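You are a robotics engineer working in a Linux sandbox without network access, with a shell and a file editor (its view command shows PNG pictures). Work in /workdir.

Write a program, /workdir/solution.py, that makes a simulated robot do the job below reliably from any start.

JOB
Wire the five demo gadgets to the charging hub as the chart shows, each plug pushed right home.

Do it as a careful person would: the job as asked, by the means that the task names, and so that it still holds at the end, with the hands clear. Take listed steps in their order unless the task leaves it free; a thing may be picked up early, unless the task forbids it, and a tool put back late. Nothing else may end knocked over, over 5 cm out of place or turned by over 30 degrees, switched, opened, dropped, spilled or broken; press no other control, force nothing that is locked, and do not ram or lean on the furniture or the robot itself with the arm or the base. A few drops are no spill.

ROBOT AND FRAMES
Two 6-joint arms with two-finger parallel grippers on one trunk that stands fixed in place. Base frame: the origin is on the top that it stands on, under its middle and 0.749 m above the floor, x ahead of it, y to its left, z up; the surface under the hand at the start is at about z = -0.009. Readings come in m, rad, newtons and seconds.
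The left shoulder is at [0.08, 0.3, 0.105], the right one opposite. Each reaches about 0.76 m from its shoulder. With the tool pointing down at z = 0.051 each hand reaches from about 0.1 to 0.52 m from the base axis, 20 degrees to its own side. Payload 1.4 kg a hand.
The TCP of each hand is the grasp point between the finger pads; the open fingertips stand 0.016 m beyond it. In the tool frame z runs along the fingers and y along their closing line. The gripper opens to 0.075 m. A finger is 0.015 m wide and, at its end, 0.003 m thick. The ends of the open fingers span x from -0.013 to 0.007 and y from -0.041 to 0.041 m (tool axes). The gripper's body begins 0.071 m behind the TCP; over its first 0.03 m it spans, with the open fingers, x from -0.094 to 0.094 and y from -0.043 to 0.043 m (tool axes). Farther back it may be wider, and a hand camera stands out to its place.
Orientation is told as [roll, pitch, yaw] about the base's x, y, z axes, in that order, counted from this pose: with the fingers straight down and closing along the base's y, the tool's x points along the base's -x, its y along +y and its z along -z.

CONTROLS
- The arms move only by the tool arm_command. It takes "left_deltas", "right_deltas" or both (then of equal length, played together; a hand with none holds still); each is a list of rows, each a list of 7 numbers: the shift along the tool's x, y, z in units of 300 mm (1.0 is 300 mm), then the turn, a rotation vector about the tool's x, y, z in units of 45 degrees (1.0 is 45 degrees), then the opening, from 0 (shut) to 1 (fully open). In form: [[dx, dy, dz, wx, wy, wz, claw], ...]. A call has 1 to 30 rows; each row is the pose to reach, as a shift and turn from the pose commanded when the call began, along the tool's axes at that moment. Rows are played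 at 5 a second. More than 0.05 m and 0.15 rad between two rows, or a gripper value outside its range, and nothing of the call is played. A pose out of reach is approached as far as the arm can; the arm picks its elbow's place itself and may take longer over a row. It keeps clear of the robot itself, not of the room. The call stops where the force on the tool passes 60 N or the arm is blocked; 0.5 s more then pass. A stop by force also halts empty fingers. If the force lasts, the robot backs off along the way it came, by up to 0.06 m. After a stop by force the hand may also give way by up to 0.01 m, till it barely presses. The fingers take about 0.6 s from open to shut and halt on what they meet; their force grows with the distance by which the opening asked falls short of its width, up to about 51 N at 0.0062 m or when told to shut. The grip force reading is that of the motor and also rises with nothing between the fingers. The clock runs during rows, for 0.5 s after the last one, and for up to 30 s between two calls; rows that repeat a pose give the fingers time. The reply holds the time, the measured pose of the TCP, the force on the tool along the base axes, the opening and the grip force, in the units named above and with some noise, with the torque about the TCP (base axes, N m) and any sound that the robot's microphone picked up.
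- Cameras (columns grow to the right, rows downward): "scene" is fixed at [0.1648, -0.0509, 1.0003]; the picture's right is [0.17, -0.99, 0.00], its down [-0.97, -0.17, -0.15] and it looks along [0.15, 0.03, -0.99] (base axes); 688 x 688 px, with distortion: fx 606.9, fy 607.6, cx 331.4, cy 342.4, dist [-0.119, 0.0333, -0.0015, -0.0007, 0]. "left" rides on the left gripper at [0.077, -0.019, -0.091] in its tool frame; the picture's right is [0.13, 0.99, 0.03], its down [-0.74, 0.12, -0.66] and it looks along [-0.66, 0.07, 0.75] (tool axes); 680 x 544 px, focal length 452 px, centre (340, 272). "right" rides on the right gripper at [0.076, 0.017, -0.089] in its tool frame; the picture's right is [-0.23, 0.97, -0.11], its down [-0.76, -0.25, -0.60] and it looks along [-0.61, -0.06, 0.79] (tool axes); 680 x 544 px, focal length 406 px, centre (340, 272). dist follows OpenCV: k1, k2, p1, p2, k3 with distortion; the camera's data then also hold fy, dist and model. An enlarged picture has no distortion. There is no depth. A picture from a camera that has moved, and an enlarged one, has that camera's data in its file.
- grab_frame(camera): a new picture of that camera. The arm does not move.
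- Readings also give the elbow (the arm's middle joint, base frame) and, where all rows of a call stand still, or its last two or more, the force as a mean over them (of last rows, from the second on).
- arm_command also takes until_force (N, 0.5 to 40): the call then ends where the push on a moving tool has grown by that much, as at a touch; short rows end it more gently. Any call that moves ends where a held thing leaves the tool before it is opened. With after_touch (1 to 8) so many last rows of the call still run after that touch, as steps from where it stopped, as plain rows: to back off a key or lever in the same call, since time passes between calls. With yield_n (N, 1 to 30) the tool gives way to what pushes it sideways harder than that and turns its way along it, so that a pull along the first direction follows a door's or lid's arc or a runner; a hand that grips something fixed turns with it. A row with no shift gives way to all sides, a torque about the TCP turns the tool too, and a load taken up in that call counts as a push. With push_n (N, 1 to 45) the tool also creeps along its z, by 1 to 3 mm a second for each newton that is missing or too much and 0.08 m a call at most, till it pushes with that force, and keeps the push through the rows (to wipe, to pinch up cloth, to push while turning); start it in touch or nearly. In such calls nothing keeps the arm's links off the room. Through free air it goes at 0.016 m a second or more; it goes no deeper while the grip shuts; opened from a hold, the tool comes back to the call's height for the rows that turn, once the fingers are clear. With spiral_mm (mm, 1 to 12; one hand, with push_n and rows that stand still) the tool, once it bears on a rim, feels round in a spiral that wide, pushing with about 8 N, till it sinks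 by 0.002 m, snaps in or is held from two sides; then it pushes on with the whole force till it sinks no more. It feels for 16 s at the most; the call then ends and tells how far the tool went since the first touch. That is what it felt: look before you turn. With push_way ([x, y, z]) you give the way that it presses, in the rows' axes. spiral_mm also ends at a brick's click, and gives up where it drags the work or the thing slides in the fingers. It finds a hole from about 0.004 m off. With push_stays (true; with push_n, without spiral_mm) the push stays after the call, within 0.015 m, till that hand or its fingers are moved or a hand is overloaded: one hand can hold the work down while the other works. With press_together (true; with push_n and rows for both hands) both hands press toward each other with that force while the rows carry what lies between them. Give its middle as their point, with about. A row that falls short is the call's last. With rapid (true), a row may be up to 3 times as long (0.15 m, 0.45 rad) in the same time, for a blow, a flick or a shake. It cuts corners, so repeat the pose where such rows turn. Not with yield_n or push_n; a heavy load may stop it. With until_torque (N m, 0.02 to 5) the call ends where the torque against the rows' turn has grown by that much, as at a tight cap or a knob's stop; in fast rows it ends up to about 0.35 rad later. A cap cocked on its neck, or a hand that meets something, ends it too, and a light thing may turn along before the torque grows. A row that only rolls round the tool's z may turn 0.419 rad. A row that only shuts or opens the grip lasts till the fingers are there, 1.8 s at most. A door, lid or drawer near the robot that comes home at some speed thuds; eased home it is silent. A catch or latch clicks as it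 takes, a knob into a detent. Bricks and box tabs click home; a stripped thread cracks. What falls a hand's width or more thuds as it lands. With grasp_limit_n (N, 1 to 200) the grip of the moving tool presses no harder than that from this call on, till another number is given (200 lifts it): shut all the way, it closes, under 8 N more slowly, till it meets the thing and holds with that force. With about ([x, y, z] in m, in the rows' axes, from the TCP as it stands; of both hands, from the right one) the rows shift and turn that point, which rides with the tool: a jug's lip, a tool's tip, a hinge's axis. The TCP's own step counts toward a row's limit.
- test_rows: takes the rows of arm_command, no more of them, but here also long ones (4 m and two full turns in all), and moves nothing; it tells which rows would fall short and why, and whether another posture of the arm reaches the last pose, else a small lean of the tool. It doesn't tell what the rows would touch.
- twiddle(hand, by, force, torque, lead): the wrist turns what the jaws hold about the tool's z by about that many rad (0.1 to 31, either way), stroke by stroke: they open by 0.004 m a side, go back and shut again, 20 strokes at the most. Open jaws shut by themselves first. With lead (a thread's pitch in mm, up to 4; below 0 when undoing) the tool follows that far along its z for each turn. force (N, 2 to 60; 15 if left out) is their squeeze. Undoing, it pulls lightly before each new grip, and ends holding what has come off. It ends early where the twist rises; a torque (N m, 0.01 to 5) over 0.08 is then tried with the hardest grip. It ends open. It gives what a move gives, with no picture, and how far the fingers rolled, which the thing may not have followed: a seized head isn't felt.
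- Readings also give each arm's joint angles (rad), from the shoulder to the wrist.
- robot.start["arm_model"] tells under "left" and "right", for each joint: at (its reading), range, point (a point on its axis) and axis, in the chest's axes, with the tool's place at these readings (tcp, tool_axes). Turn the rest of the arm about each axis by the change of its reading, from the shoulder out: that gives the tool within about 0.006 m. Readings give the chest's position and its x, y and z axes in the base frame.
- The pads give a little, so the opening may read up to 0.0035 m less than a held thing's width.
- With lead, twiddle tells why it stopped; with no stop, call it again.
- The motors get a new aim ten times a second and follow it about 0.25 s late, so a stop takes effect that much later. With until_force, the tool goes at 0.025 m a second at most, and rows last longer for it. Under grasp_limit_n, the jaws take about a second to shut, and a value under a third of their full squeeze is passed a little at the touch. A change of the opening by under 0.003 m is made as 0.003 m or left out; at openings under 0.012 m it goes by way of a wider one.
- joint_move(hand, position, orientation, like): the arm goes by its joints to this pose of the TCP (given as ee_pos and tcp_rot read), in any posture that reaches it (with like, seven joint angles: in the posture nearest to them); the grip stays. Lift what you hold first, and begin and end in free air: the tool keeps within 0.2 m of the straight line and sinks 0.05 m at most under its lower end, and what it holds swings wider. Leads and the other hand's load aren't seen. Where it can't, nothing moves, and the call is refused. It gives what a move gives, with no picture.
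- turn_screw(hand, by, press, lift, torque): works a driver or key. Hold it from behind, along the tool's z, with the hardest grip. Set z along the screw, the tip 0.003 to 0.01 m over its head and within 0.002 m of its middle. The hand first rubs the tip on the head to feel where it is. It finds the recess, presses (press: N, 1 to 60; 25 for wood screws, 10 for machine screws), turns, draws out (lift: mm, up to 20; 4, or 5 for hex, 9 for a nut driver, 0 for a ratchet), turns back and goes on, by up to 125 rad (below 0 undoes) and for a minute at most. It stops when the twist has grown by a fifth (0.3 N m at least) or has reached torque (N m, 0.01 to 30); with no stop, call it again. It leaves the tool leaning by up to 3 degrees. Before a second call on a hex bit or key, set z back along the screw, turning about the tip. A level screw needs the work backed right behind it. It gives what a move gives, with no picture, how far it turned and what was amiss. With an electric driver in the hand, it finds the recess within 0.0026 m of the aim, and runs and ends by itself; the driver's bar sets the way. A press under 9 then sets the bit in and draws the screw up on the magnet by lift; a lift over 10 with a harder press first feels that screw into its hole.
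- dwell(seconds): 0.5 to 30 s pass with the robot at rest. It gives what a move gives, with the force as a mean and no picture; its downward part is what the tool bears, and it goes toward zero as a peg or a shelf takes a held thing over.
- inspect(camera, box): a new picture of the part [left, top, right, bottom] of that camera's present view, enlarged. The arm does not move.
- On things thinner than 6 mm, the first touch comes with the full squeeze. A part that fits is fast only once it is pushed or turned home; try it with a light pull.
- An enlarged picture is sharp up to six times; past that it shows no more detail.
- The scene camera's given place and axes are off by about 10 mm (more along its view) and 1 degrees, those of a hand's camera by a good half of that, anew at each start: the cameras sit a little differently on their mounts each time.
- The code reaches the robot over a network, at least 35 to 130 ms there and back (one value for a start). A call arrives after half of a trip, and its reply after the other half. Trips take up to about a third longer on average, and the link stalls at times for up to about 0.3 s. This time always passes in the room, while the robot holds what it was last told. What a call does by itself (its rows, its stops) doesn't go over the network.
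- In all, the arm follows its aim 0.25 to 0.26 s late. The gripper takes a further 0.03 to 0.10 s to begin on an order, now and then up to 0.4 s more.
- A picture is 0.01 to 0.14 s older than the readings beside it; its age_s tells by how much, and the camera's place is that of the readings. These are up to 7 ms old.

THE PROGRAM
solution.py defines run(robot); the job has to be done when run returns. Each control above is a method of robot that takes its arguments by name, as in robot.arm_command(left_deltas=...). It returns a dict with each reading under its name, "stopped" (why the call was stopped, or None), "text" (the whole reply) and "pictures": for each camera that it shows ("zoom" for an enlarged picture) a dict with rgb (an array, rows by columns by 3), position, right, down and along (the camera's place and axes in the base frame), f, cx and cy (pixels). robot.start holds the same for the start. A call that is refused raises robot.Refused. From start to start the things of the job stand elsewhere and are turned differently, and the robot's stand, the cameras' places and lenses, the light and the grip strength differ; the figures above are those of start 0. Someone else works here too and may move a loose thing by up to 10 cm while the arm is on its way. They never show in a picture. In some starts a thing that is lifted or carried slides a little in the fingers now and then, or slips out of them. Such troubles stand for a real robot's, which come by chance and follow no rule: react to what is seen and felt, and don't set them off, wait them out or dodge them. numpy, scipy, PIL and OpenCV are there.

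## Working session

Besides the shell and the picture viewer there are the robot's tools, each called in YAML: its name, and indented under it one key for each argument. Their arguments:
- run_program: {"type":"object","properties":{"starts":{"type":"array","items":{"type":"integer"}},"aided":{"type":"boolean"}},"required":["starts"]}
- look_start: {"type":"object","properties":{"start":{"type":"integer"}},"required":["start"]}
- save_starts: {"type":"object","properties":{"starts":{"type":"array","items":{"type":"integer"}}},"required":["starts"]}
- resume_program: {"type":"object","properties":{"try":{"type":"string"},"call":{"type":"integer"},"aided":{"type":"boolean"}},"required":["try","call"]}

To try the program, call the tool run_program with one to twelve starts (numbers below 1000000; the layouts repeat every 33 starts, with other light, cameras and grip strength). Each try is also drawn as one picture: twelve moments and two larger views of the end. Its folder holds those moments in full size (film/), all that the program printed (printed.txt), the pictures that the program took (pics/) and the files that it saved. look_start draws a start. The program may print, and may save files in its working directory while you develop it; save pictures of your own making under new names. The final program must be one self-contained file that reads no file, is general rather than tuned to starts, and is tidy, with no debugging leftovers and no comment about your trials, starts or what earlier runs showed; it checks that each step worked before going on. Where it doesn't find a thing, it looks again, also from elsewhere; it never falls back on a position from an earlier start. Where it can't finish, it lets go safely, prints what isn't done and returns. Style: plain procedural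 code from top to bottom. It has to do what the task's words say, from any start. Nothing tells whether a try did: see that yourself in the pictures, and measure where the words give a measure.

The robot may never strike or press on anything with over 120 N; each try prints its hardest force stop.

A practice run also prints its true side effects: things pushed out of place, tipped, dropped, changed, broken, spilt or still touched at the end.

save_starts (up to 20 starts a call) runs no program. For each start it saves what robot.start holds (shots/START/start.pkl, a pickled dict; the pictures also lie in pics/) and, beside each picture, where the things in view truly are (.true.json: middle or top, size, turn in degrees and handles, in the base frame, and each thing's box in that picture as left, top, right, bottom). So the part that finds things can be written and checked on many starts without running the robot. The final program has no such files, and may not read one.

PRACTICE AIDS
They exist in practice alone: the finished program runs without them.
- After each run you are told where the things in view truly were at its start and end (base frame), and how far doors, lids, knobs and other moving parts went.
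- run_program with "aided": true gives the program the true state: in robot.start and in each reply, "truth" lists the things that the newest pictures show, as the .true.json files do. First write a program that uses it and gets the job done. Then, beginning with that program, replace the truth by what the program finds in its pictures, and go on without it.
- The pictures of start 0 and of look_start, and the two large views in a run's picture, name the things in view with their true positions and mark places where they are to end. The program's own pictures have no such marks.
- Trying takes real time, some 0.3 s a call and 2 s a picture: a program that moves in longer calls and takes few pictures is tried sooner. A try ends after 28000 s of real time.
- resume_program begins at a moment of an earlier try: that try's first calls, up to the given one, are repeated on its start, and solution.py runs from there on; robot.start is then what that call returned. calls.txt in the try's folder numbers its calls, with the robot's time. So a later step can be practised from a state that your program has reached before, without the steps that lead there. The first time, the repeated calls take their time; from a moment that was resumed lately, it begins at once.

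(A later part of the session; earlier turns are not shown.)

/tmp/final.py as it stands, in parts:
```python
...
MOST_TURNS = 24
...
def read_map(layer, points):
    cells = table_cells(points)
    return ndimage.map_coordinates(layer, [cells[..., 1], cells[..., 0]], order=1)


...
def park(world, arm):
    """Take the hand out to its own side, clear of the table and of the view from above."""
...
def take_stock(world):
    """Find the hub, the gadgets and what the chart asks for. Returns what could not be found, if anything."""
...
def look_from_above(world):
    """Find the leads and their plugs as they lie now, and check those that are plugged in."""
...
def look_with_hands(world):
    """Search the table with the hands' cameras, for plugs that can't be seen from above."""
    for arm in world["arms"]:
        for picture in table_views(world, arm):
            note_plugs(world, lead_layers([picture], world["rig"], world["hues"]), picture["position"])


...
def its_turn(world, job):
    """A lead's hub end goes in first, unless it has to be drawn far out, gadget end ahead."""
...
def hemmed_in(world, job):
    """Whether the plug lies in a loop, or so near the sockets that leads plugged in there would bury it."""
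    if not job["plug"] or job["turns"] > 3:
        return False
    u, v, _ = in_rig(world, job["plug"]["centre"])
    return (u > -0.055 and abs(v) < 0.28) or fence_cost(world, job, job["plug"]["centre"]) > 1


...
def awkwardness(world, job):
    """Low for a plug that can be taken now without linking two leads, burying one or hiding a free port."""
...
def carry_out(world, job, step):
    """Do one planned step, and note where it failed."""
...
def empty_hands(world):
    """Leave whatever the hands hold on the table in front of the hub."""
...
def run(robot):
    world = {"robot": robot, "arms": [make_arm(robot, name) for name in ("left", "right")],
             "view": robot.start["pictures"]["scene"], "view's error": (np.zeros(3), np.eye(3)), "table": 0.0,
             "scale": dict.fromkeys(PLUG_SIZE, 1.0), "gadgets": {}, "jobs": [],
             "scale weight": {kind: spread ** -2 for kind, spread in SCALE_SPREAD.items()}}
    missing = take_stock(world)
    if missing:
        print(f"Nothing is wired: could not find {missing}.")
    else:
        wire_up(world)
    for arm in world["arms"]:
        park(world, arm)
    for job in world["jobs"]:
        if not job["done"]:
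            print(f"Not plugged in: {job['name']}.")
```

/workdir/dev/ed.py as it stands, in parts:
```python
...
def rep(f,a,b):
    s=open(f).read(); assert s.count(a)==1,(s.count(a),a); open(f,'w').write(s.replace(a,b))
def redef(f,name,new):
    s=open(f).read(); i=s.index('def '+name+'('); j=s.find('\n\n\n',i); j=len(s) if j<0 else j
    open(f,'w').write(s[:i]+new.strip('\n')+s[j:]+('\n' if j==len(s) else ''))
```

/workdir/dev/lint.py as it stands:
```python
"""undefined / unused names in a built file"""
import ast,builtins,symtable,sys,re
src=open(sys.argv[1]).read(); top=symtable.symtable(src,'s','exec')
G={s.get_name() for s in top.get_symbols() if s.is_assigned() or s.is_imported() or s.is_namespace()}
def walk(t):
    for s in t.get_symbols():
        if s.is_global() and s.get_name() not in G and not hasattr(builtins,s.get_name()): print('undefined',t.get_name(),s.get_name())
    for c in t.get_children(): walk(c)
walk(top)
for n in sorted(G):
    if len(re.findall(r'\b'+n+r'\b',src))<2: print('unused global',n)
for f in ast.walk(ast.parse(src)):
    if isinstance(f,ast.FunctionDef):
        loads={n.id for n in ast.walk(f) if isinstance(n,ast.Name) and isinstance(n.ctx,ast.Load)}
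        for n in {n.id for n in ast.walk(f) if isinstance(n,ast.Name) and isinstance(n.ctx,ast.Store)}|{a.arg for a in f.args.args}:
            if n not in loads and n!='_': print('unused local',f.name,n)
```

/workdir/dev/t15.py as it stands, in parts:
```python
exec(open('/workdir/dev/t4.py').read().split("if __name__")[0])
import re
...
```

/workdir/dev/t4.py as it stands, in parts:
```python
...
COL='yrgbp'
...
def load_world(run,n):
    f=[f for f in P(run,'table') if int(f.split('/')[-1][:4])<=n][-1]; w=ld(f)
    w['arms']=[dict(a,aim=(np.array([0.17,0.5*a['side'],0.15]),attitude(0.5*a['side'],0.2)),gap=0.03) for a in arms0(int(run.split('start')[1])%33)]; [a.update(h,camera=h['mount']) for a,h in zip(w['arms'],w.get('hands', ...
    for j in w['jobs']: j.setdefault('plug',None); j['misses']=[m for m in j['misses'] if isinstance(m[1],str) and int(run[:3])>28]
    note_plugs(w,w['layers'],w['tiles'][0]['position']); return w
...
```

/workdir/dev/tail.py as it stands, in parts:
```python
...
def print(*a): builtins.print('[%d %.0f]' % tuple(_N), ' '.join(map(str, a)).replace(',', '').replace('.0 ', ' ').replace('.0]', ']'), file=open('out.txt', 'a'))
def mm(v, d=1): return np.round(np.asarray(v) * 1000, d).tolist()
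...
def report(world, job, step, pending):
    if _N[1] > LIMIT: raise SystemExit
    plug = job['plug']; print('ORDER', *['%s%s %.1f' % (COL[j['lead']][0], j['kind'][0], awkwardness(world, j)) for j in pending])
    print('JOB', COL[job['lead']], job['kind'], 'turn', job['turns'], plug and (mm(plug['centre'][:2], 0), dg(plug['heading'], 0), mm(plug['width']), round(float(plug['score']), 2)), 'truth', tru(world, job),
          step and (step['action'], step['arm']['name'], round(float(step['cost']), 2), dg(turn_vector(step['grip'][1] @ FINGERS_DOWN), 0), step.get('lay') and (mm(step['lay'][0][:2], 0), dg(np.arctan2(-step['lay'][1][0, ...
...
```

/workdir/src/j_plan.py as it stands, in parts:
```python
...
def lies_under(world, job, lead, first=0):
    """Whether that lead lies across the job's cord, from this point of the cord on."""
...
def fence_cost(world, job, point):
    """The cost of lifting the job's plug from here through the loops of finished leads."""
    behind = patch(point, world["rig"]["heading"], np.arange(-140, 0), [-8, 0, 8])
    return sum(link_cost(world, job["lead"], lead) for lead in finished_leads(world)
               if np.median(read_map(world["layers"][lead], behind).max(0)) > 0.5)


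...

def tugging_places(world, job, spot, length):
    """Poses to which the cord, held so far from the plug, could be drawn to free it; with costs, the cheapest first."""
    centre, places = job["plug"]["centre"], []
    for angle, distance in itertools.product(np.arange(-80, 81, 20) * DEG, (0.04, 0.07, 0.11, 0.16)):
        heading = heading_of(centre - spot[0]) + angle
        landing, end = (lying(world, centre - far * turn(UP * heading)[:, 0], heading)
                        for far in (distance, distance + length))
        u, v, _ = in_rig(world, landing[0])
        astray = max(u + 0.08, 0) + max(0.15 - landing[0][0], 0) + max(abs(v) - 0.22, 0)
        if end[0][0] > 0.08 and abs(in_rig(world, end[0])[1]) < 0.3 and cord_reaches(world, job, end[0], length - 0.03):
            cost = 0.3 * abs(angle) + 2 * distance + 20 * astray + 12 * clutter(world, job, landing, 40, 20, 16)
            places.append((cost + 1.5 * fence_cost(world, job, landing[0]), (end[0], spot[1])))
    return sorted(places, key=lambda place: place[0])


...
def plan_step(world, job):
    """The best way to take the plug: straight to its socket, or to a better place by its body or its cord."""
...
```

```bash
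cd /workdir && cat dev/t4.py dev/env.py dev/ed.py dev/res.py; ls dev; cat dev/tail.py | head -80
```

```text
"""t4.py RUN n ... : redo look_from_above + plan on table dumps and draw"""
exec(open('/workdir/dev/env.py').read())
COL='yrgbp'
can_follow=lambda *a:True
def load_world(run,n):
    f=[f for f in P(run,'table') if int(f.split('/')[-1][:4])<=n][-1]; w=ld(f)
    w['arms']=[dict(a,aim=(np.array([0.17,0.5*a['side'],0.15]),attitude(0.5*a['side'],0.2)),gap=0.03) for a in arms0(int(run.split('start')[1])%33)]; [a.update(h,camera=h['mount']) for a,h in zip(w['arms'],w.get('hands',[]))]; w['layers']=lead_layers(w['tiles'],w['rig'],w['hues']); w['plugs']=[[] for _ in range(5)]
    for j in w['jobs']: j.setdefault('plug',None); j['misses']=[m for m in j['misses'] if isinstance(m[1],str) and int(run[:3])>28]
    note_plugs(w,w['layers'],w['tiles'][0]['position']); return w
def show(w,label,plan=True):
    S=1.25; im=cv2.resize(bgr(mosaic(w['tiles'],TABLE_MAP)),None,fx=S,fy=S,interpolation=cv2.INTER_CUBIC); px=lambda p:tuple((table_cells(p)*S).astype(int).tolist())
    pend=[j for j in w['jobs'] if not j['done']]; loose=[j['lead'] for j in pend if j['kind']=='large']
    for j in pend:
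        if j['plug']: cv2.putText(im,j['kind'][0].upper()+('?' if not j['plug']['score'] else ''),px(j['plug']['centre']),0,0.5,(255,255,255),1)
    pend=[j for j in pend if its_turn(w,j) or hemmed_in(w,j)]
    if pend and plan:
        j=min(pend,key=lambda j:awkwardness(w,j)); t=time.time(); st=j['plug'] and plan_step(w,j)
        print(label,*['%s%s %.1f<%s'%(COL[k['lead']],k['kind'][0],awkwardness(w,k),''.join(COL[l] for l in range(5) if l!=k['lead'] and k['plug'] and lies_under(w,k,l))) for k in pend],'=>',COL[j['lead']],st and (st['action'],st['arm']['name'],round(float(st['cost']),2),dg(roll_of(st['spot']))),round(time.time()-t,1))
        if j['plug']:
            for q in j['plug']['cord']: cv2.circle(im,px(q),1,(255,255,255),-1)
        if st and 'lay' in st:
            pl=chain(st['lay'],inverse(st['grip'])); cv2.line(im,px(st['spot'][0]),px(pl[0]),(0,0,0),1); cv2.arrowedLine(im,px(pl[0]),px(pl[0]+0.025*pl[1][:,0]),(255,255,0),2)
    c=px(w['rig']['origin']); im=np.pad(im,((100,100),(100,100),(0,0)))[c[1]+30:c[1]+430,c[0]+100-375:c[0]+100+375].copy(); cv2.putText(im,label,(5,390),0,0.7,(0,255,255),2); return im
if __name__=='__main__':
    ims=[]
    for a in sys.argv[1:]:
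        if 'start' in a: run=a
        else: ims.append(show(load_world(run,int(a)),run[9:]+' '+a))
    ims+=[ims[0]*0]*(len(ims)%2); cv2.imwrite('/tmp/v.png',np.vstack([np.hstack(ims[i:i+2]) for i in range(0,len(ims),2)]))
import glob,pickle,sys,json,time
for f in sorted(glob.glob('/workdir/src/*.py')): exec(compile(open(f).read(),f,'exec'))
sys.path.insert(0,'/workdir/dev')
from mont import mont
np.set_printoptions(precision=4,suppress=True,linewidth=200)
def mm(v, d=1): return np.round(np.asarray(v,float) * 1000, d).tolist()
def dg(v, d=1): return np.round(np.degrees(v), d).tolist()
def dump(*a): pass
S17=[0,2,5,7,11,14,18,21,25,27,29,31]
def D17(s): return pickle.load(open(f'/workdir/runs/017_start{s}/D.pkl','rb'))
def bgr(x): return np.ascontiguousarray(np.clip(x,0,255).astype(np.uint8)[...,::-1]) if x.ndim==3 else cv2.cvtColor(np.clip(x,0,255).astype(np.uint8),cv2.COLOR_GRAY2BGR)
def loadpic(run,n):
    f=glob.glob(f'/workdir/runs/{run}/pics/{n:03d}_*.png')[0]
    d={k:(np.array(v) if isinstance(v,list) else v) for k,v in json.load(open(f[:-4]+'.json')).items()}
    d['rgb']=cv2.imread(f)[...,::-1].copy(); return d
def gridlines(im,rows,cols,st=20):
    im=bgr(im); tol=abs(rows[1]-rows[0])*600
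    for v in range(-600,600,st):
        i=np.argmin(abs(rows*1000-v))
        if abs(rows[i]*1000-v)<tol: im[i,::4]=(0,255,255); cv2.putText(im,str(v),(0,int(i)-2),0,0.4,(0,0,255),1)
        j=np.argmin(abs(cols*1000-v))
        if abs(cols[j]*1000-v)<tol: im[::4,j]=(0,255,255); cv2.putText(im,str(v),(int(j)+1,10),0,0.35,(0,0,255),1)
    return im
def sub(f,a,b):
    f='/workdir/src/'+f if '/' not in f else f
    s=open(f).read(); assert s.count(a)==1,(f,a,s.count(a)); open(f,'w').write(s.replace(a,b,1))
def arms0(s=0):
    class Rb: start=pickle.load(open(f'/workdir/shots/{s}/start.pkl','rb'))
    return [make_arm(Rb,n) for n in('left','right')]
def P(run,pat): return sorted(glob.glob(f'/workdir/runs/{run}/*_{pat}.pkl'))
def ld(f): return pickle.load(open(f,'rb'))
def drawfit(pic,label=''):
    im=bgr(pic['rgb'])
    if isinstance(pic.get('dbg'),tuple) and len(pic['dbg'])==4:
        px,tg,cl,g=pic['dbg']
        for a,c,e in zip(px,cl,g): cv2.circle(im,tuple(np.round(a).astype(int).tolist()),3,(0,255,0) if c and abs(e)<0.25 else (0,255,255) if c else (0,0,255),-1)
    elif isinstance(pic.get('dbg'),tuple):
        for a in project(pic,pic['dbg'][0]): cv2.circle(im,tuple(np.round(a).astype(int).tolist()),2,(0,0,255),-1)
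    im=im[::-1,::-1].copy(); cv2.putText(im,label,(8,40),0,1.3,(0,255,255),3); return im
def between(f,a,b,new):
    f='/workdir/src/'+f; s=open(f).read(); i=s.index(a); j=s.index(b,i) if b else len(s); open(f,'w').write(s[:i]+new+s[j:])
K,J,H,A,L=('/workdir/src/'+x+'.py' for x in ('k_act','j_plan','h_motion','a_head','l_run'))
def rep(f,a,b):
    s=open(f).read(); assert s.count(a)==1,(s.count(a),a); open(f,'w').write(s.replace(a,b))
def redef(f,name,new):
    s=open(f).read(); i=s.index('def '+name+'('); j=s.find('\n\n\n',i); j=len(s) if j<0 else j
    open(f,'w').write(s[:i]+new.strip('\n')+s[j:]+('\n' if j==len(s) else ''))
"""res.py DURATION RUN n [n...] RUN n : make dev/xres.py holding the world at these table dumps; prints the calls to resume from"""
exec(open('/workdir/dev/env.py').read())
import re,base64,zlib
def plain(x):
    if isinstance(x,np.ndarray): return {'__a':x.tolist()}
    if isinstance(x,np.generic): return x.item()
    if isinstance(x,dict): return {plain(k):plain(v) for k,v in x.items()}
    if isinstance(x,(list,tuple)): return type(x)(plain(v) for v in x)
    return x
S=[]
for a in sys.argv[2:]:
    if 'start' in a: run=a; continue
    f=[f for f in P(run,'table') if int(f.split('/')[-1][:4])<=int(a)][-1]; w=ld(f); n=int(f.split('/')[-1][:4])
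    log=open(f'/workdir/runs/{run}/out.txt').read(); nums=lambda s:np.array(s.split(),float)
    s=int(run.split('start')[1]); arms=arms0(s%33)
    if s>32:
        for x in arms: x['camera']=w['hands'][x['name']=='right']['mount']
    if 'hands' in w:
        for x,h in zip(arms,w['hands']): x.update(h)
    else:
        err=nums(re.search(r'calibration \[(.*?)\]',log).group(1)).reshape(2,7)*DEG; o=nums(re.search(r' rig \[(.*?)\]',log).group(1))*MM
        tips=re.findall(r'tips .* \[([-\d. ]+)\]\n',log)
        for k,x in enumerate(arms):
            true_up(x,err[k]); x['camera shift']=nums(tips[-2+k] if len(tips)==2 else tips[-k])*MM
            x['origin']=o+w['rig']['axes']@nums(re.findall(r'ports %s \[(.*?)\]'%x['name'],log)[-1])*MM
            x['aim']=np.array([0.17,0.5*x['side'],0.15]),attitude(0.5*x['side'],0.2); x['opening']=0.03
    for x in arms: x.pop('robot'); x['camera']={k:v for k,v in x['camera'].items() if k!='rgb'}
    for k in ('tiles','truth','gadgets','plugs','hands'): w.pop(k,None)
    t=min((abs(int(c)-n),int(t)) for c,t in re.findall(r'^\[(\d+) (\d+)\] ORDER',log,re.M))[1]
    w['arms']=arms; S.append((t,plain(w))); print(run,'call',n,'t',t)
open('/workdir/dev/xres.py','w').write('''
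import base64, zlib
_S = %r
def _back(x):
    if isinstance(x, dict): return np.array(x['__a']) if '__a' in x else {k: _back(v) for k, v in x.items()}
    return type(x)(_back(v) for v in x) if isinstance(x, (list, tuple)) else x
def run(robot):
    global LIMIT
    reply = robot.dwell(seconds=0.5)
    world = _back(min(pickle.loads(zlib.decompress(base64.b64decode(_S))), key=lambda s: abs(s[0] - reply['t']))[1])
    LIMIT = reply['t'] + %s
    world.update(robot=robot, view=robot.grab_frame(camera='scene')['pictures']['scene'])
    for arm in world['arms']:
        arm['robot'] = robot; arm['camera']['rgb'] = np.zeros((544, 680, 3), np.uint8); note_readings(arm, reply)
    for job in world['jobs']:
        job['turns'] = min(job['turns'], 1); job['misses'] = []
    wire_up(world)
''' % (base64.b64encode(zlib.compress(pickle.dumps(S))).decode(),sys.argv[1]))
base.py
brief.py
cal.py
e1.py
e10.py
e11.py
e12.py
e13.py
e14.py
e15.py
e16.py
e2.py
e3.py
e30.py
e31.py
e4.py
e40.py
e41.py
e5.py
e6.py
e7.py
e8.py
e9.py
ed.py
ends.py
env.py
ins.py
kin.py
lint.py
mock.py
mont.py
ref.pkl
res.py
roll.py
seat.py
seq.py
snap
stack.py
sum.py
t1.py
t10.py
t11.py
t12.py
t13.py
t14.py
t15.py
t16.py
t17.py
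t18.py
t19.py
t2.py
t3.py
t4.py
t9.py
tail.py
v.py
vis0.py
xres.py


import builtins, pickle, traceback
_N = [0, 0.0]
def print(*a): builtins.print('[%d %.0f]' % tuple(_N), ' '.join(map(str, a)).replace(',', '').replace('.0 ', ' ').replace('.0]', ']'), file=open('out.txt', 'a'))
def mm(v, d=1): return np.round(np.asarray(v) * 1000, d).tolist()
def dg(v, d=1): return np.round(np.degrees(v), d).tolist()
def dump(name, x): pickle.dump(x, open('%04d_%s.pkl' % (_N[0], name), 'wb'))
class _Spy:
    def __init__(s, r): s._r = r; s.start = r.start; s.truth = {}
    def __getstate__(s): return {}
    def __getattr__(s, n):
        if n.startswith('_'): raise AttributeError(n)
        f = getattr(s._r, n)
        if n == 'Refused' or not callable(f): return f
        def g(**k):
            x = f(**k); _N[0] += 1; _N[1] = x.get('t', _N[1])
            for t in x.get('truth') or []: s.truth[t['name']] = t
            for l in x['text'].splitlines():
                if l.startswith('heard'): print(l)
            return x
        return g
_run = run
def run(robot):
    np.set_printoptions(precision=4, suppress=True, linewidth=200)
    try: _run(_Spy(robot))
    except SystemExit: print("LIMIT")
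    except Exception: print(traceback.format_exc()); builtins.print(traceback.format_exc()[-200:])

COL=['yellow','red','green','blue','purple']
def tru(world, job):
    t = world['robot'].truth.get('%s %s plug' % (COL[job['lead']], job['kind']))
    return t and (mm(t['centre'], 0), round((t['yaw'] + 270) % 360 - 180), t['tilt'])
def spy(world, arm, job, tag):
    if not SPY or tag != 'stuck': return ''
    dump(tag, look(arm, place_of(arm, FINGER_HEEL) - 0.005 * UP, 2.2))
    return tru(world, job)
def report(world, job, step, pending):
    if _N[1] > LIMIT: raise SystemExit
    plug = job['plug']; print('ORDER', *['%s%s %.1f' % (COL[j['lead']][0], j['kind'][0], awkwardness(world, j)) for j in pending])
    print('JOB', COL[job['lead']], job['kind'], 'turn', job['turns'], plug and (mm(plug['centre'][:2], 0), dg(plug['heading'], 0), mm(plug['width']), round(float(plug['score']), 2)), 'truth', tru(world, job),
          step and (step['action'], step['arm']['name'], round(float(step['cost']), 2), dg(turn_vector(step['grip'][1] @ FINGERS_DOWN), 0), step.get('lay') and (mm(step['lay'][0][:2], 0), dg(np.arctan2(-step['lay'][1][0, 1], step['lay'][1][1, 1]), 0))))
SPY=1; LIMIT=3000; GADGETS_FIRST=0
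```

```bash
cd /workdir && python3 - <<'E'
exec(open('dev/ed.py').read())
rep(J,'''    centre, places = job["plug"]["centre"], []
    for angle, distance in itertools.product(''','''    centre, places = job["plug"]["centre"], []
    above = [layer for lead, layer in enumerate(world["layers"]) if lies_under(world, job, lead)]
    for angle, distance in itertools.product(''')
rep(J,'''            places.append((cost + 1.5 * fence_cost(world, job, landing[0]), (end[0], spot[1])))''',
'''            cost += 2 * sum(read_map(layer, np.linspace(spot[0], end[0], 100)).max() > 0.5 for layer in above)
            places.append((cost + 1.5 * fence_cost(world, job, landing[0]), (end[0], spot[1])))''')
E
cat > dev/t20.py <<'E'
exec(open('/workdir/dev/t4.py').read().split("if __name__")[0])
import re
new=tugging_places
s=open('/workdir/dev/snap/049/j_plan.py').read(); i=s.index('def tugging_places'); exec(s[i:s.index('\n\n\n',i)]); old=tugging_places
cases=[]
for f in sorted(glob.glob('runs/04[069]_*/out.txt')):
    for l in open(f):
        m=re.search(r"\[(\d+) .*JOB (\w+) (\w+) turn (\d+).*\('tug'",l)
        if m: cases.append((f.split('/')[1],int(m[1]),m[2],m[3]))
for run,n,c,k in cases[int(sys.argv[1])::2]:
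    w=load_world(run,n); j=[j for j in w['jobs'] if COL[j['lead']]==c[0] and j['kind']==k][0]; out=[]
    for tugging_places in (old,new):
        st=j['plug'] and plan_step(w,j)
        out.append(st and (st['action'],st['arm']['name'],mm(st['spot'][0][:2],0),'lay' in st and mm(st['lay'][0][:2],0),round(float(st['cost']),1)))
    print(run,n,c,k,'SAME' if out[0] and out[1] and out[0][:4]==out[1][:4] else out,flush=True)
E
ls dev/snap/049; (python3 dev/t20.py 0 > /tmp/a0 & python3 dev/t20.py 1 > /tmp/a1; wait); cat /tmp/a0 /tmp/a1 | grep -c SAME;  cat /tmp/a0 /tmp/a1 | grep -v SAME | sort | sed 's/\.0\b//g'
```

```text
a_head.py
b_arm.py
c_cam.py
d_scene.py
e_rig.py
f_hand.py
g_chart.py
h_motion.py
h_true.py
i_survey.py
j_plan.py
k_act.py
l_run.py
0Traceback (most recent call last):
  File "/workdir/dev/t20.py", line 11, in <module>
    w=load_world(run,n); j=[j for j in w['jobs'] if COL[j['lead']]==c[0] and j['kind']==k][0]; out=[]
  File "<string>", line 6, in load_world
IndexError: list index out of range
Traceback (most recent call last):
  File "/workdir/dev/t20.py", line 11, in <module>
    w=load_world(run,n); j=[j for j in w['jobs'] if COL[j['lead']]==c[0] and j['kind']==k][0]; out=[]
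  File "<string>", line 6, in load_world
IndexError: list index out of range
```

```bash
cd /workdir && df -h . | tail -1; for r in 040 046 049; do ls runs/${r}_*/*_table.pkl 2>/dev/null | wc -l; done; sed -i 's/if m: cases.append/if m and [f2 for f2 in P(f.split("\/")[1],"table") if 0<=int(m[1])-int(f2.split("\/")[-1][:4])<25]: cases.append/' dev/t20.py; (python3 dev/t20.py 0 > /tmp/a0 & python3 dev/t20.py 1 > /tmp/a1; wait); cat /tmp/a0 /tmp/a1 | grep -c SAME;  cat /tmp/a0 /tmp/a1 | grep -v SAME | sort | sed 's/\.0\b//g'
```

```text
/dev/vda        252G  9.6G   72G  12% /
0
241
255
37
046_start48 744 purple small [('tug', 'right', [307, -40], [236, -318], 5), ('tug', 'left', [300, 4], [328, 218], 5.1)]
049_start71 349 blue small [('tug', 'right', [236, -166], [204, -52], 5.7), ('tug', 'right', [236, -166], [251, -138], 6.9)]
049_start71 375 blue small [('tug', 'right', [242, -152], [203, -37], 7.7), ('tug', 'right', [242, -152], [256, -124], 9)]
049_start71 629 yellow round [('tug', 'right', [219, -146], [184, -77], 6.2), ('tug', 'right', [208, -190], [195, -117], 6.3)]
049_start71 88 yellow round [('tug', 'left', [280, -46], [137, 71], 3.7), ('drag', 'left', [219, 93], [327, 243], 4.1)]
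```

```bash
cd /workdir && python3 - <<'E'
exec(open('dev/ed.py').read())
redef(L,'wire_up','''
def choose_step(world, pending):
    """The least awkward job whose plug isn't very hard to get at, and its step; that is None if no job has one."""
    ranked = sorted(((awkwardness(world, job), job) for job in pending), key=lambda choice: choice[0])
    best = np.inf, ranked[-1][1], None
    for cost, job in ranked:
        if cost >= best[0]:
            break
        if not job["plug"] or (not job["plug"]["score"] and job["turns"] % 3 == 2):
            print("LOOK WITH HANDS")  # DEV
            look_with_hands(world)
        step = job["plug"] and plan_step(world, job)
        if step:
            best = min(best, (cost + 2 * max(step["cost"] - 4, 0), job, step), key=lambda choice: choice[0])
        if not step or step["cost"] > 4: print("NO PLAN", job["name"], step and step["cost"])  # DEV
    return best[1:]


def wire_up(world):
    """Plug in one plug after another, looking at the table anew before each step."""
    while True:
        look_from_above(world)
        pending = [job for job in world["jobs"] if not job["done"] and job["turns"] < MOST_TURNS
                   and (its_turn(world, job) or hemmed_in(world, job))]
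        if not pending:
            return
        job, step = choose_step(world, pending)
        report(world, job, step, pending)  # DEV
        job["turns"] += 1 if step else 3
        try:
            if step:
                carry_out(world, job, step)
        except (world["robot"].Refused, ValueError, cv2.error) as trouble:
            print(f"Broke off a step for {job['name']}: {trouble}")
            print(traceback.format_exc())  # DEV
            empty_hands(world)
        print("RESULT", job["name"], job["done"])  # DEV
''')
rep(L,'''    missing = take_stock(world)
    if missing:
        print(f"Nothing is wired: could not find {missing}.")
    else:
        wire_up(world)
    for arm in world["arms"]:
        park(world, arm)
''','''    try:
        missing = take_stock(world)
        if missing:
            print(f"Nothing is wired: could not find {missing}.")
        else:
            wire_up(world)
        empty_hands(world)
    except (robot.Refused, ValueError, cv2.error) as trouble:
        print(f"Gave up the wiring: {trouble}")
        print(traceback.format_exc())  # DEV
''')
E
cat src/l_run.py | tail -32; cat dev/mock.py | head -60; cat final.sh; ./final.sh /tmp/final.py; python3 dev/lint.py /tmp/final.py
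```

```text
            return
        job, step = choose_step(world, pending)
        report(world, job, step, pending)  # DEV
        job["turns"] += 1 if step else 3
        try:
            if step:
                carry_out(world, job, step)
        except (world["robot"].Refused, ValueError, cv2.error) as trouble:
            print(f"Broke off a step for {job['name']}: {trouble}")
            print(traceback.format_exc())  # DEV
            empty_hands(world)
        print("RESULT", job["name"], job["done"])  # DEV


def run(robot):
    world = {"robot": robot, "arms": [make_arm(robot, name) for name in ("left", "right")],
             "view": robot.start["pictures"]["scene"], "view's error": (np.zeros(3), np.eye(3)), "table": 0.0,
             "scale": dict.fromkeys(PLUG_SIZE, 1.0), "gadgets": {}, "jobs": [],
             "scale weight": {kind: spread ** -2 for kind, spread in SCALE_SPREAD.items()}}
    try:
        missing = take_stock(world)
        if missing:
            print(f"Nothing is wired: could not find {missing}.")
        else:
            wire_up(world)
        empty_hands(world)
    except (robot.Refused, ValueError, cv2.error) as trouble:
        print(f"Gave up the wiring: {trouble}")
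        print(traceback.format_exc())  # DEV
    for job in world["jobs"]:
        if not job["done"]:
            print(f"Not plugged in: {job['name']}.")
"""Smoke test of solution.py's control flow with a fake robot and faked perception results."""
import pickle,os,sys,random,numpy as np
os.makedirs('/tmp/mock',exist_ok=True); os.chdir('/tmp/mock'); os.system('rm -f /tmp/mock/*')
G={'__name__':'x'}; exec(compile(open('/workdir/solution.py').read(),'/workdir/solution.py','exec'),G)
G['dump']=lambda *a:None
random.seed(int(sys.argv[1]) if len(sys.argv)>1 else 0)
D=pickle.load(open('/workdir/runs/017_start0/D.pkl','rb')); S=D['start']
Rot=G['Rotation']
class Robot:
    start=S
    class Refused(Exception): pass
    def __init__(s):
        s.A={n:G['make_arm'](s,n) for n in('left','right')}; s.t=0; s.w=0.0141
    def reply(s,text=''):
        r=dict(S,t=s.t,text=text,stopped=None)
        for n,a in s.A.items():
            r[n+'_ee_pos']=a['p'].tolist(); r[n+'_tcp_rot']=Rot.from_matrix(a['R']@G['FINGERS_DOWN']).as_euler('xyz').tolist(); r[n+'_gripper_width']=a['gap']
        return r
    def arm_command(s,**k):
        for n,a in s.A.items():
            rows=k.get(n+'_deltas')
            if rows is None: continue
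            assert 1<=len(rows)<=30
            x=np.vstack([np.zeros(7),rows]); assert (x[:,6]>=0).all() and (x[:,6]<=1).all()
            assert np.linalg.norm(np.diff(x[:,:3],axis=0),axis=1).max()*0.3<0.05
            W=Rot.from_rotvec(x[:,3:6]*np.pi/4); assert (W[:-1].inv()*W[1:]).magnitude().max()<0.15
            a['p'],a['R']=a['p']+a['R']@x[-1,:3]*0.3,a['R']@W[-1].as_matrix(); a['gap']=x[-1,6]*0.075 or s.w; s.t+=0.5+0.2*len(rows)
        return s.reply('heard: snap' if random.random()<0.15 else 'heard: pop' if random.random()<0.005 else '')
    def test_rows(s,**k):
        (n,rows),=k.items(); assert 1<=len(rows)<=30
        return {'text':n[:-7]+' hand would fall short' if random.random()<0.05 else 'ok'}
    def dwell(s,**k): return s.reply()
    def cam(s,c): return S['pictures']['scene'] if c=='scene' else G['moved'](s.A[c]['camera'],(s.A[c]['p'],s.A[c]['R']))
    def grab_frame(s,camera): return {'text':'','pictures':{camera:s.cam(camera)}}
    def inspect(s,camera,box): return {'text':'','pictures':{'zoom':D['chart'] if camera=='scene' else s.cam(camera)}}
R=Robot()
def fake(name,f,real=2):
    o=G[name]; n=[0]
    def g(*a,**k):
        n[0]+=1
        if n[0]<=real or random.random()<0.01: o(*a,**k)
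        return f(*a,**k)
    G[name]=g
def cache(name,key):
    o=G[name]; c={}
    def g(*a):
        k=key(*a)
        if k not in c: c[k]=o(*a)
        return c[k]
    G[name]=g
ok=lambda p=0.93: random.random()<p
fake('take_tiles',lambda *a:D['tiles'])
cache('lead_layers',lambda t,*a:len(t)); cache('find_plugs',lambda o,*a:float(o.sum()))
fake('joint_errors',lambda *a:(np.array([[1,-2,0,2,4,3,-4]]*2)*0.0175,(np.zeros(3),np.eye(3))),1); fake('fingertip_offset',lambda *a:np.zeros(3)); fake('lean_of_hand',lambda *a:np.zeros(3))
fake('find_ports',lambda p,rig:(rig['origin']+[0,0,0.019],0.9),1)
fake('find_socket',lambda p,rig,kind,sc,e,*a:(e,0.9-0.1*random.random() if ok() else 0.3))
ref=pickle.load(open('/workdir/dev/ref.pkl','rb'))
fake('read_label',lambda p,rig,s:ref[[1,2,-1,0,-2].index(round((s-rig['origin'])@rig['axes'][:,1]/0.105))])
def fp(p,m,size,start,*a,**k):
    return (*start,0.9 if ok(0.96) else 0.1)
#!/bin/bash
# final build: src without the DEV lines
python3 - "$@" <<'P'
import glob,sys
s='\n\n\n'.join(open(f).read().strip('\n') for f in sorted(glob.glob('/workdir/src/*.py')))+'\n'
s=''.join(l for l in s.splitlines(True) if not l.rstrip().endswith('# DEV'))
compile(s,'solution.py','exec'); open(sys.argv[1] if sys.argv[1:] else '/workdir/solution.py','w').write(s)
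P
```

```bash
cd /workdir && python3 - <<'E'
exec(open('dev/ed.py').read())
rep(L,'''            wire_up(world)
        empty_hands(world)
''','''            wire_up(world)
        for arm in world["arms"]:
            park(world, arm)
''')
E
./final.sh; python3 dev/lint.py solution.py; tail -62 solution.py; timeout 500 python3 dev/mock.py 1 2>&1 | tail -8; mkdir -p dev/snap/050; cp src/*.py dev/snap/050/
```

```text
def empty_hands(world):
    """Leave whatever the hands hold on the table in front of the hub."""
    for arm in sorted(world["arms"], key=lambda arm: -arm["opening"]):
        if arm["opening"] == 0 and other_arm(world, arm)["opening"] == 0:
            let_go(arm)
        elif arm["opening"] == 0:
            back_off(world, arm)
            lay_down(world, arm, (np.r_[arm["p"][:2], world["table"] + 0.016], arm["aim"][1]), 0.035)
        park(world, arm)


def choose_step(world, pending):
    """The least awkward job whose plug isn't very hard to get at, and its step; that is None if no job has one."""
    ranked = sorted(((awkwardness(world, job), job) for job in pending), key=lambda choice: choice[0])
    best = np.inf, ranked[-1][1], None
    for cost, job in ranked:
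        if cost >= best[0]:
            break
        if not job["plug"] or (not job["plug"]["score"] and job["turns"] % 3 == 2):
            look_with_hands(world)
        step = job["plug"] and plan_step(world, job)
        if step:
            best = min(best, (cost + 2 * max(step["cost"] - 4, 0), job, step), key=lambda choice: choice[0])
    return best[1:]


def wire_up(world):
    """Plug in one plug after another, looking at the table anew before each step."""
    while True:
        look_from_above(world)
        pending = [job for job in world["jobs"] if not job["done"] and job["turns"] < MOST_TURNS
                   and (its_turn(world, job) or hemmed_in(world, job))]
        if not pending:
            return
        job, step = choose_step(world, pending)
        job["turns"] += 1 if step else 3
        try:
            if step:
                carry_out(world, job, step)
        except (world["robot"].Refused, ValueError, cv2.error) as trouble:
            print(f"Broke off a step for {job['name']}: {trouble}")
            empty_hands(world)


def run(robot):
    world = {"robot": robot, "arms": [make_arm(robot, name) for name in ("left", "right")],
             "view": robot.start["pictures"]["scene"], "view's error": (np.zeros(3), np.eye(3)), "table": 0.0,
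             "scale": dict.fromkeys(PLUG_SIZE, 1.0), "gadgets": {}, "jobs": [],
             "scale weight": {kind: spread ** -2 for kind, spread in SCALE_SPREAD.items()}}
    try:
        missing = take_stock(world)
        if missing:
            print(f"Nothing is wired: could not find {missing}.")
        else:
            wire_up(world)
        for arm in world["arms"]:
            park(world, arm)
    except (robot.Refused, ValueError, cv2.error) as trouble:
        print(f"Gave up the wiring: {trouble}")
    for job in world["jobs"]:
        if not job["done"]:
            print(f"Not plugged in: {job['name']}.")
Not plugged in: the hub end of lead 3.
Not plugged in: the gadget end of lead 3.
Not plugged in: the hub end of lead 5.
Not plugged in: the gadget end of lead 5.
```

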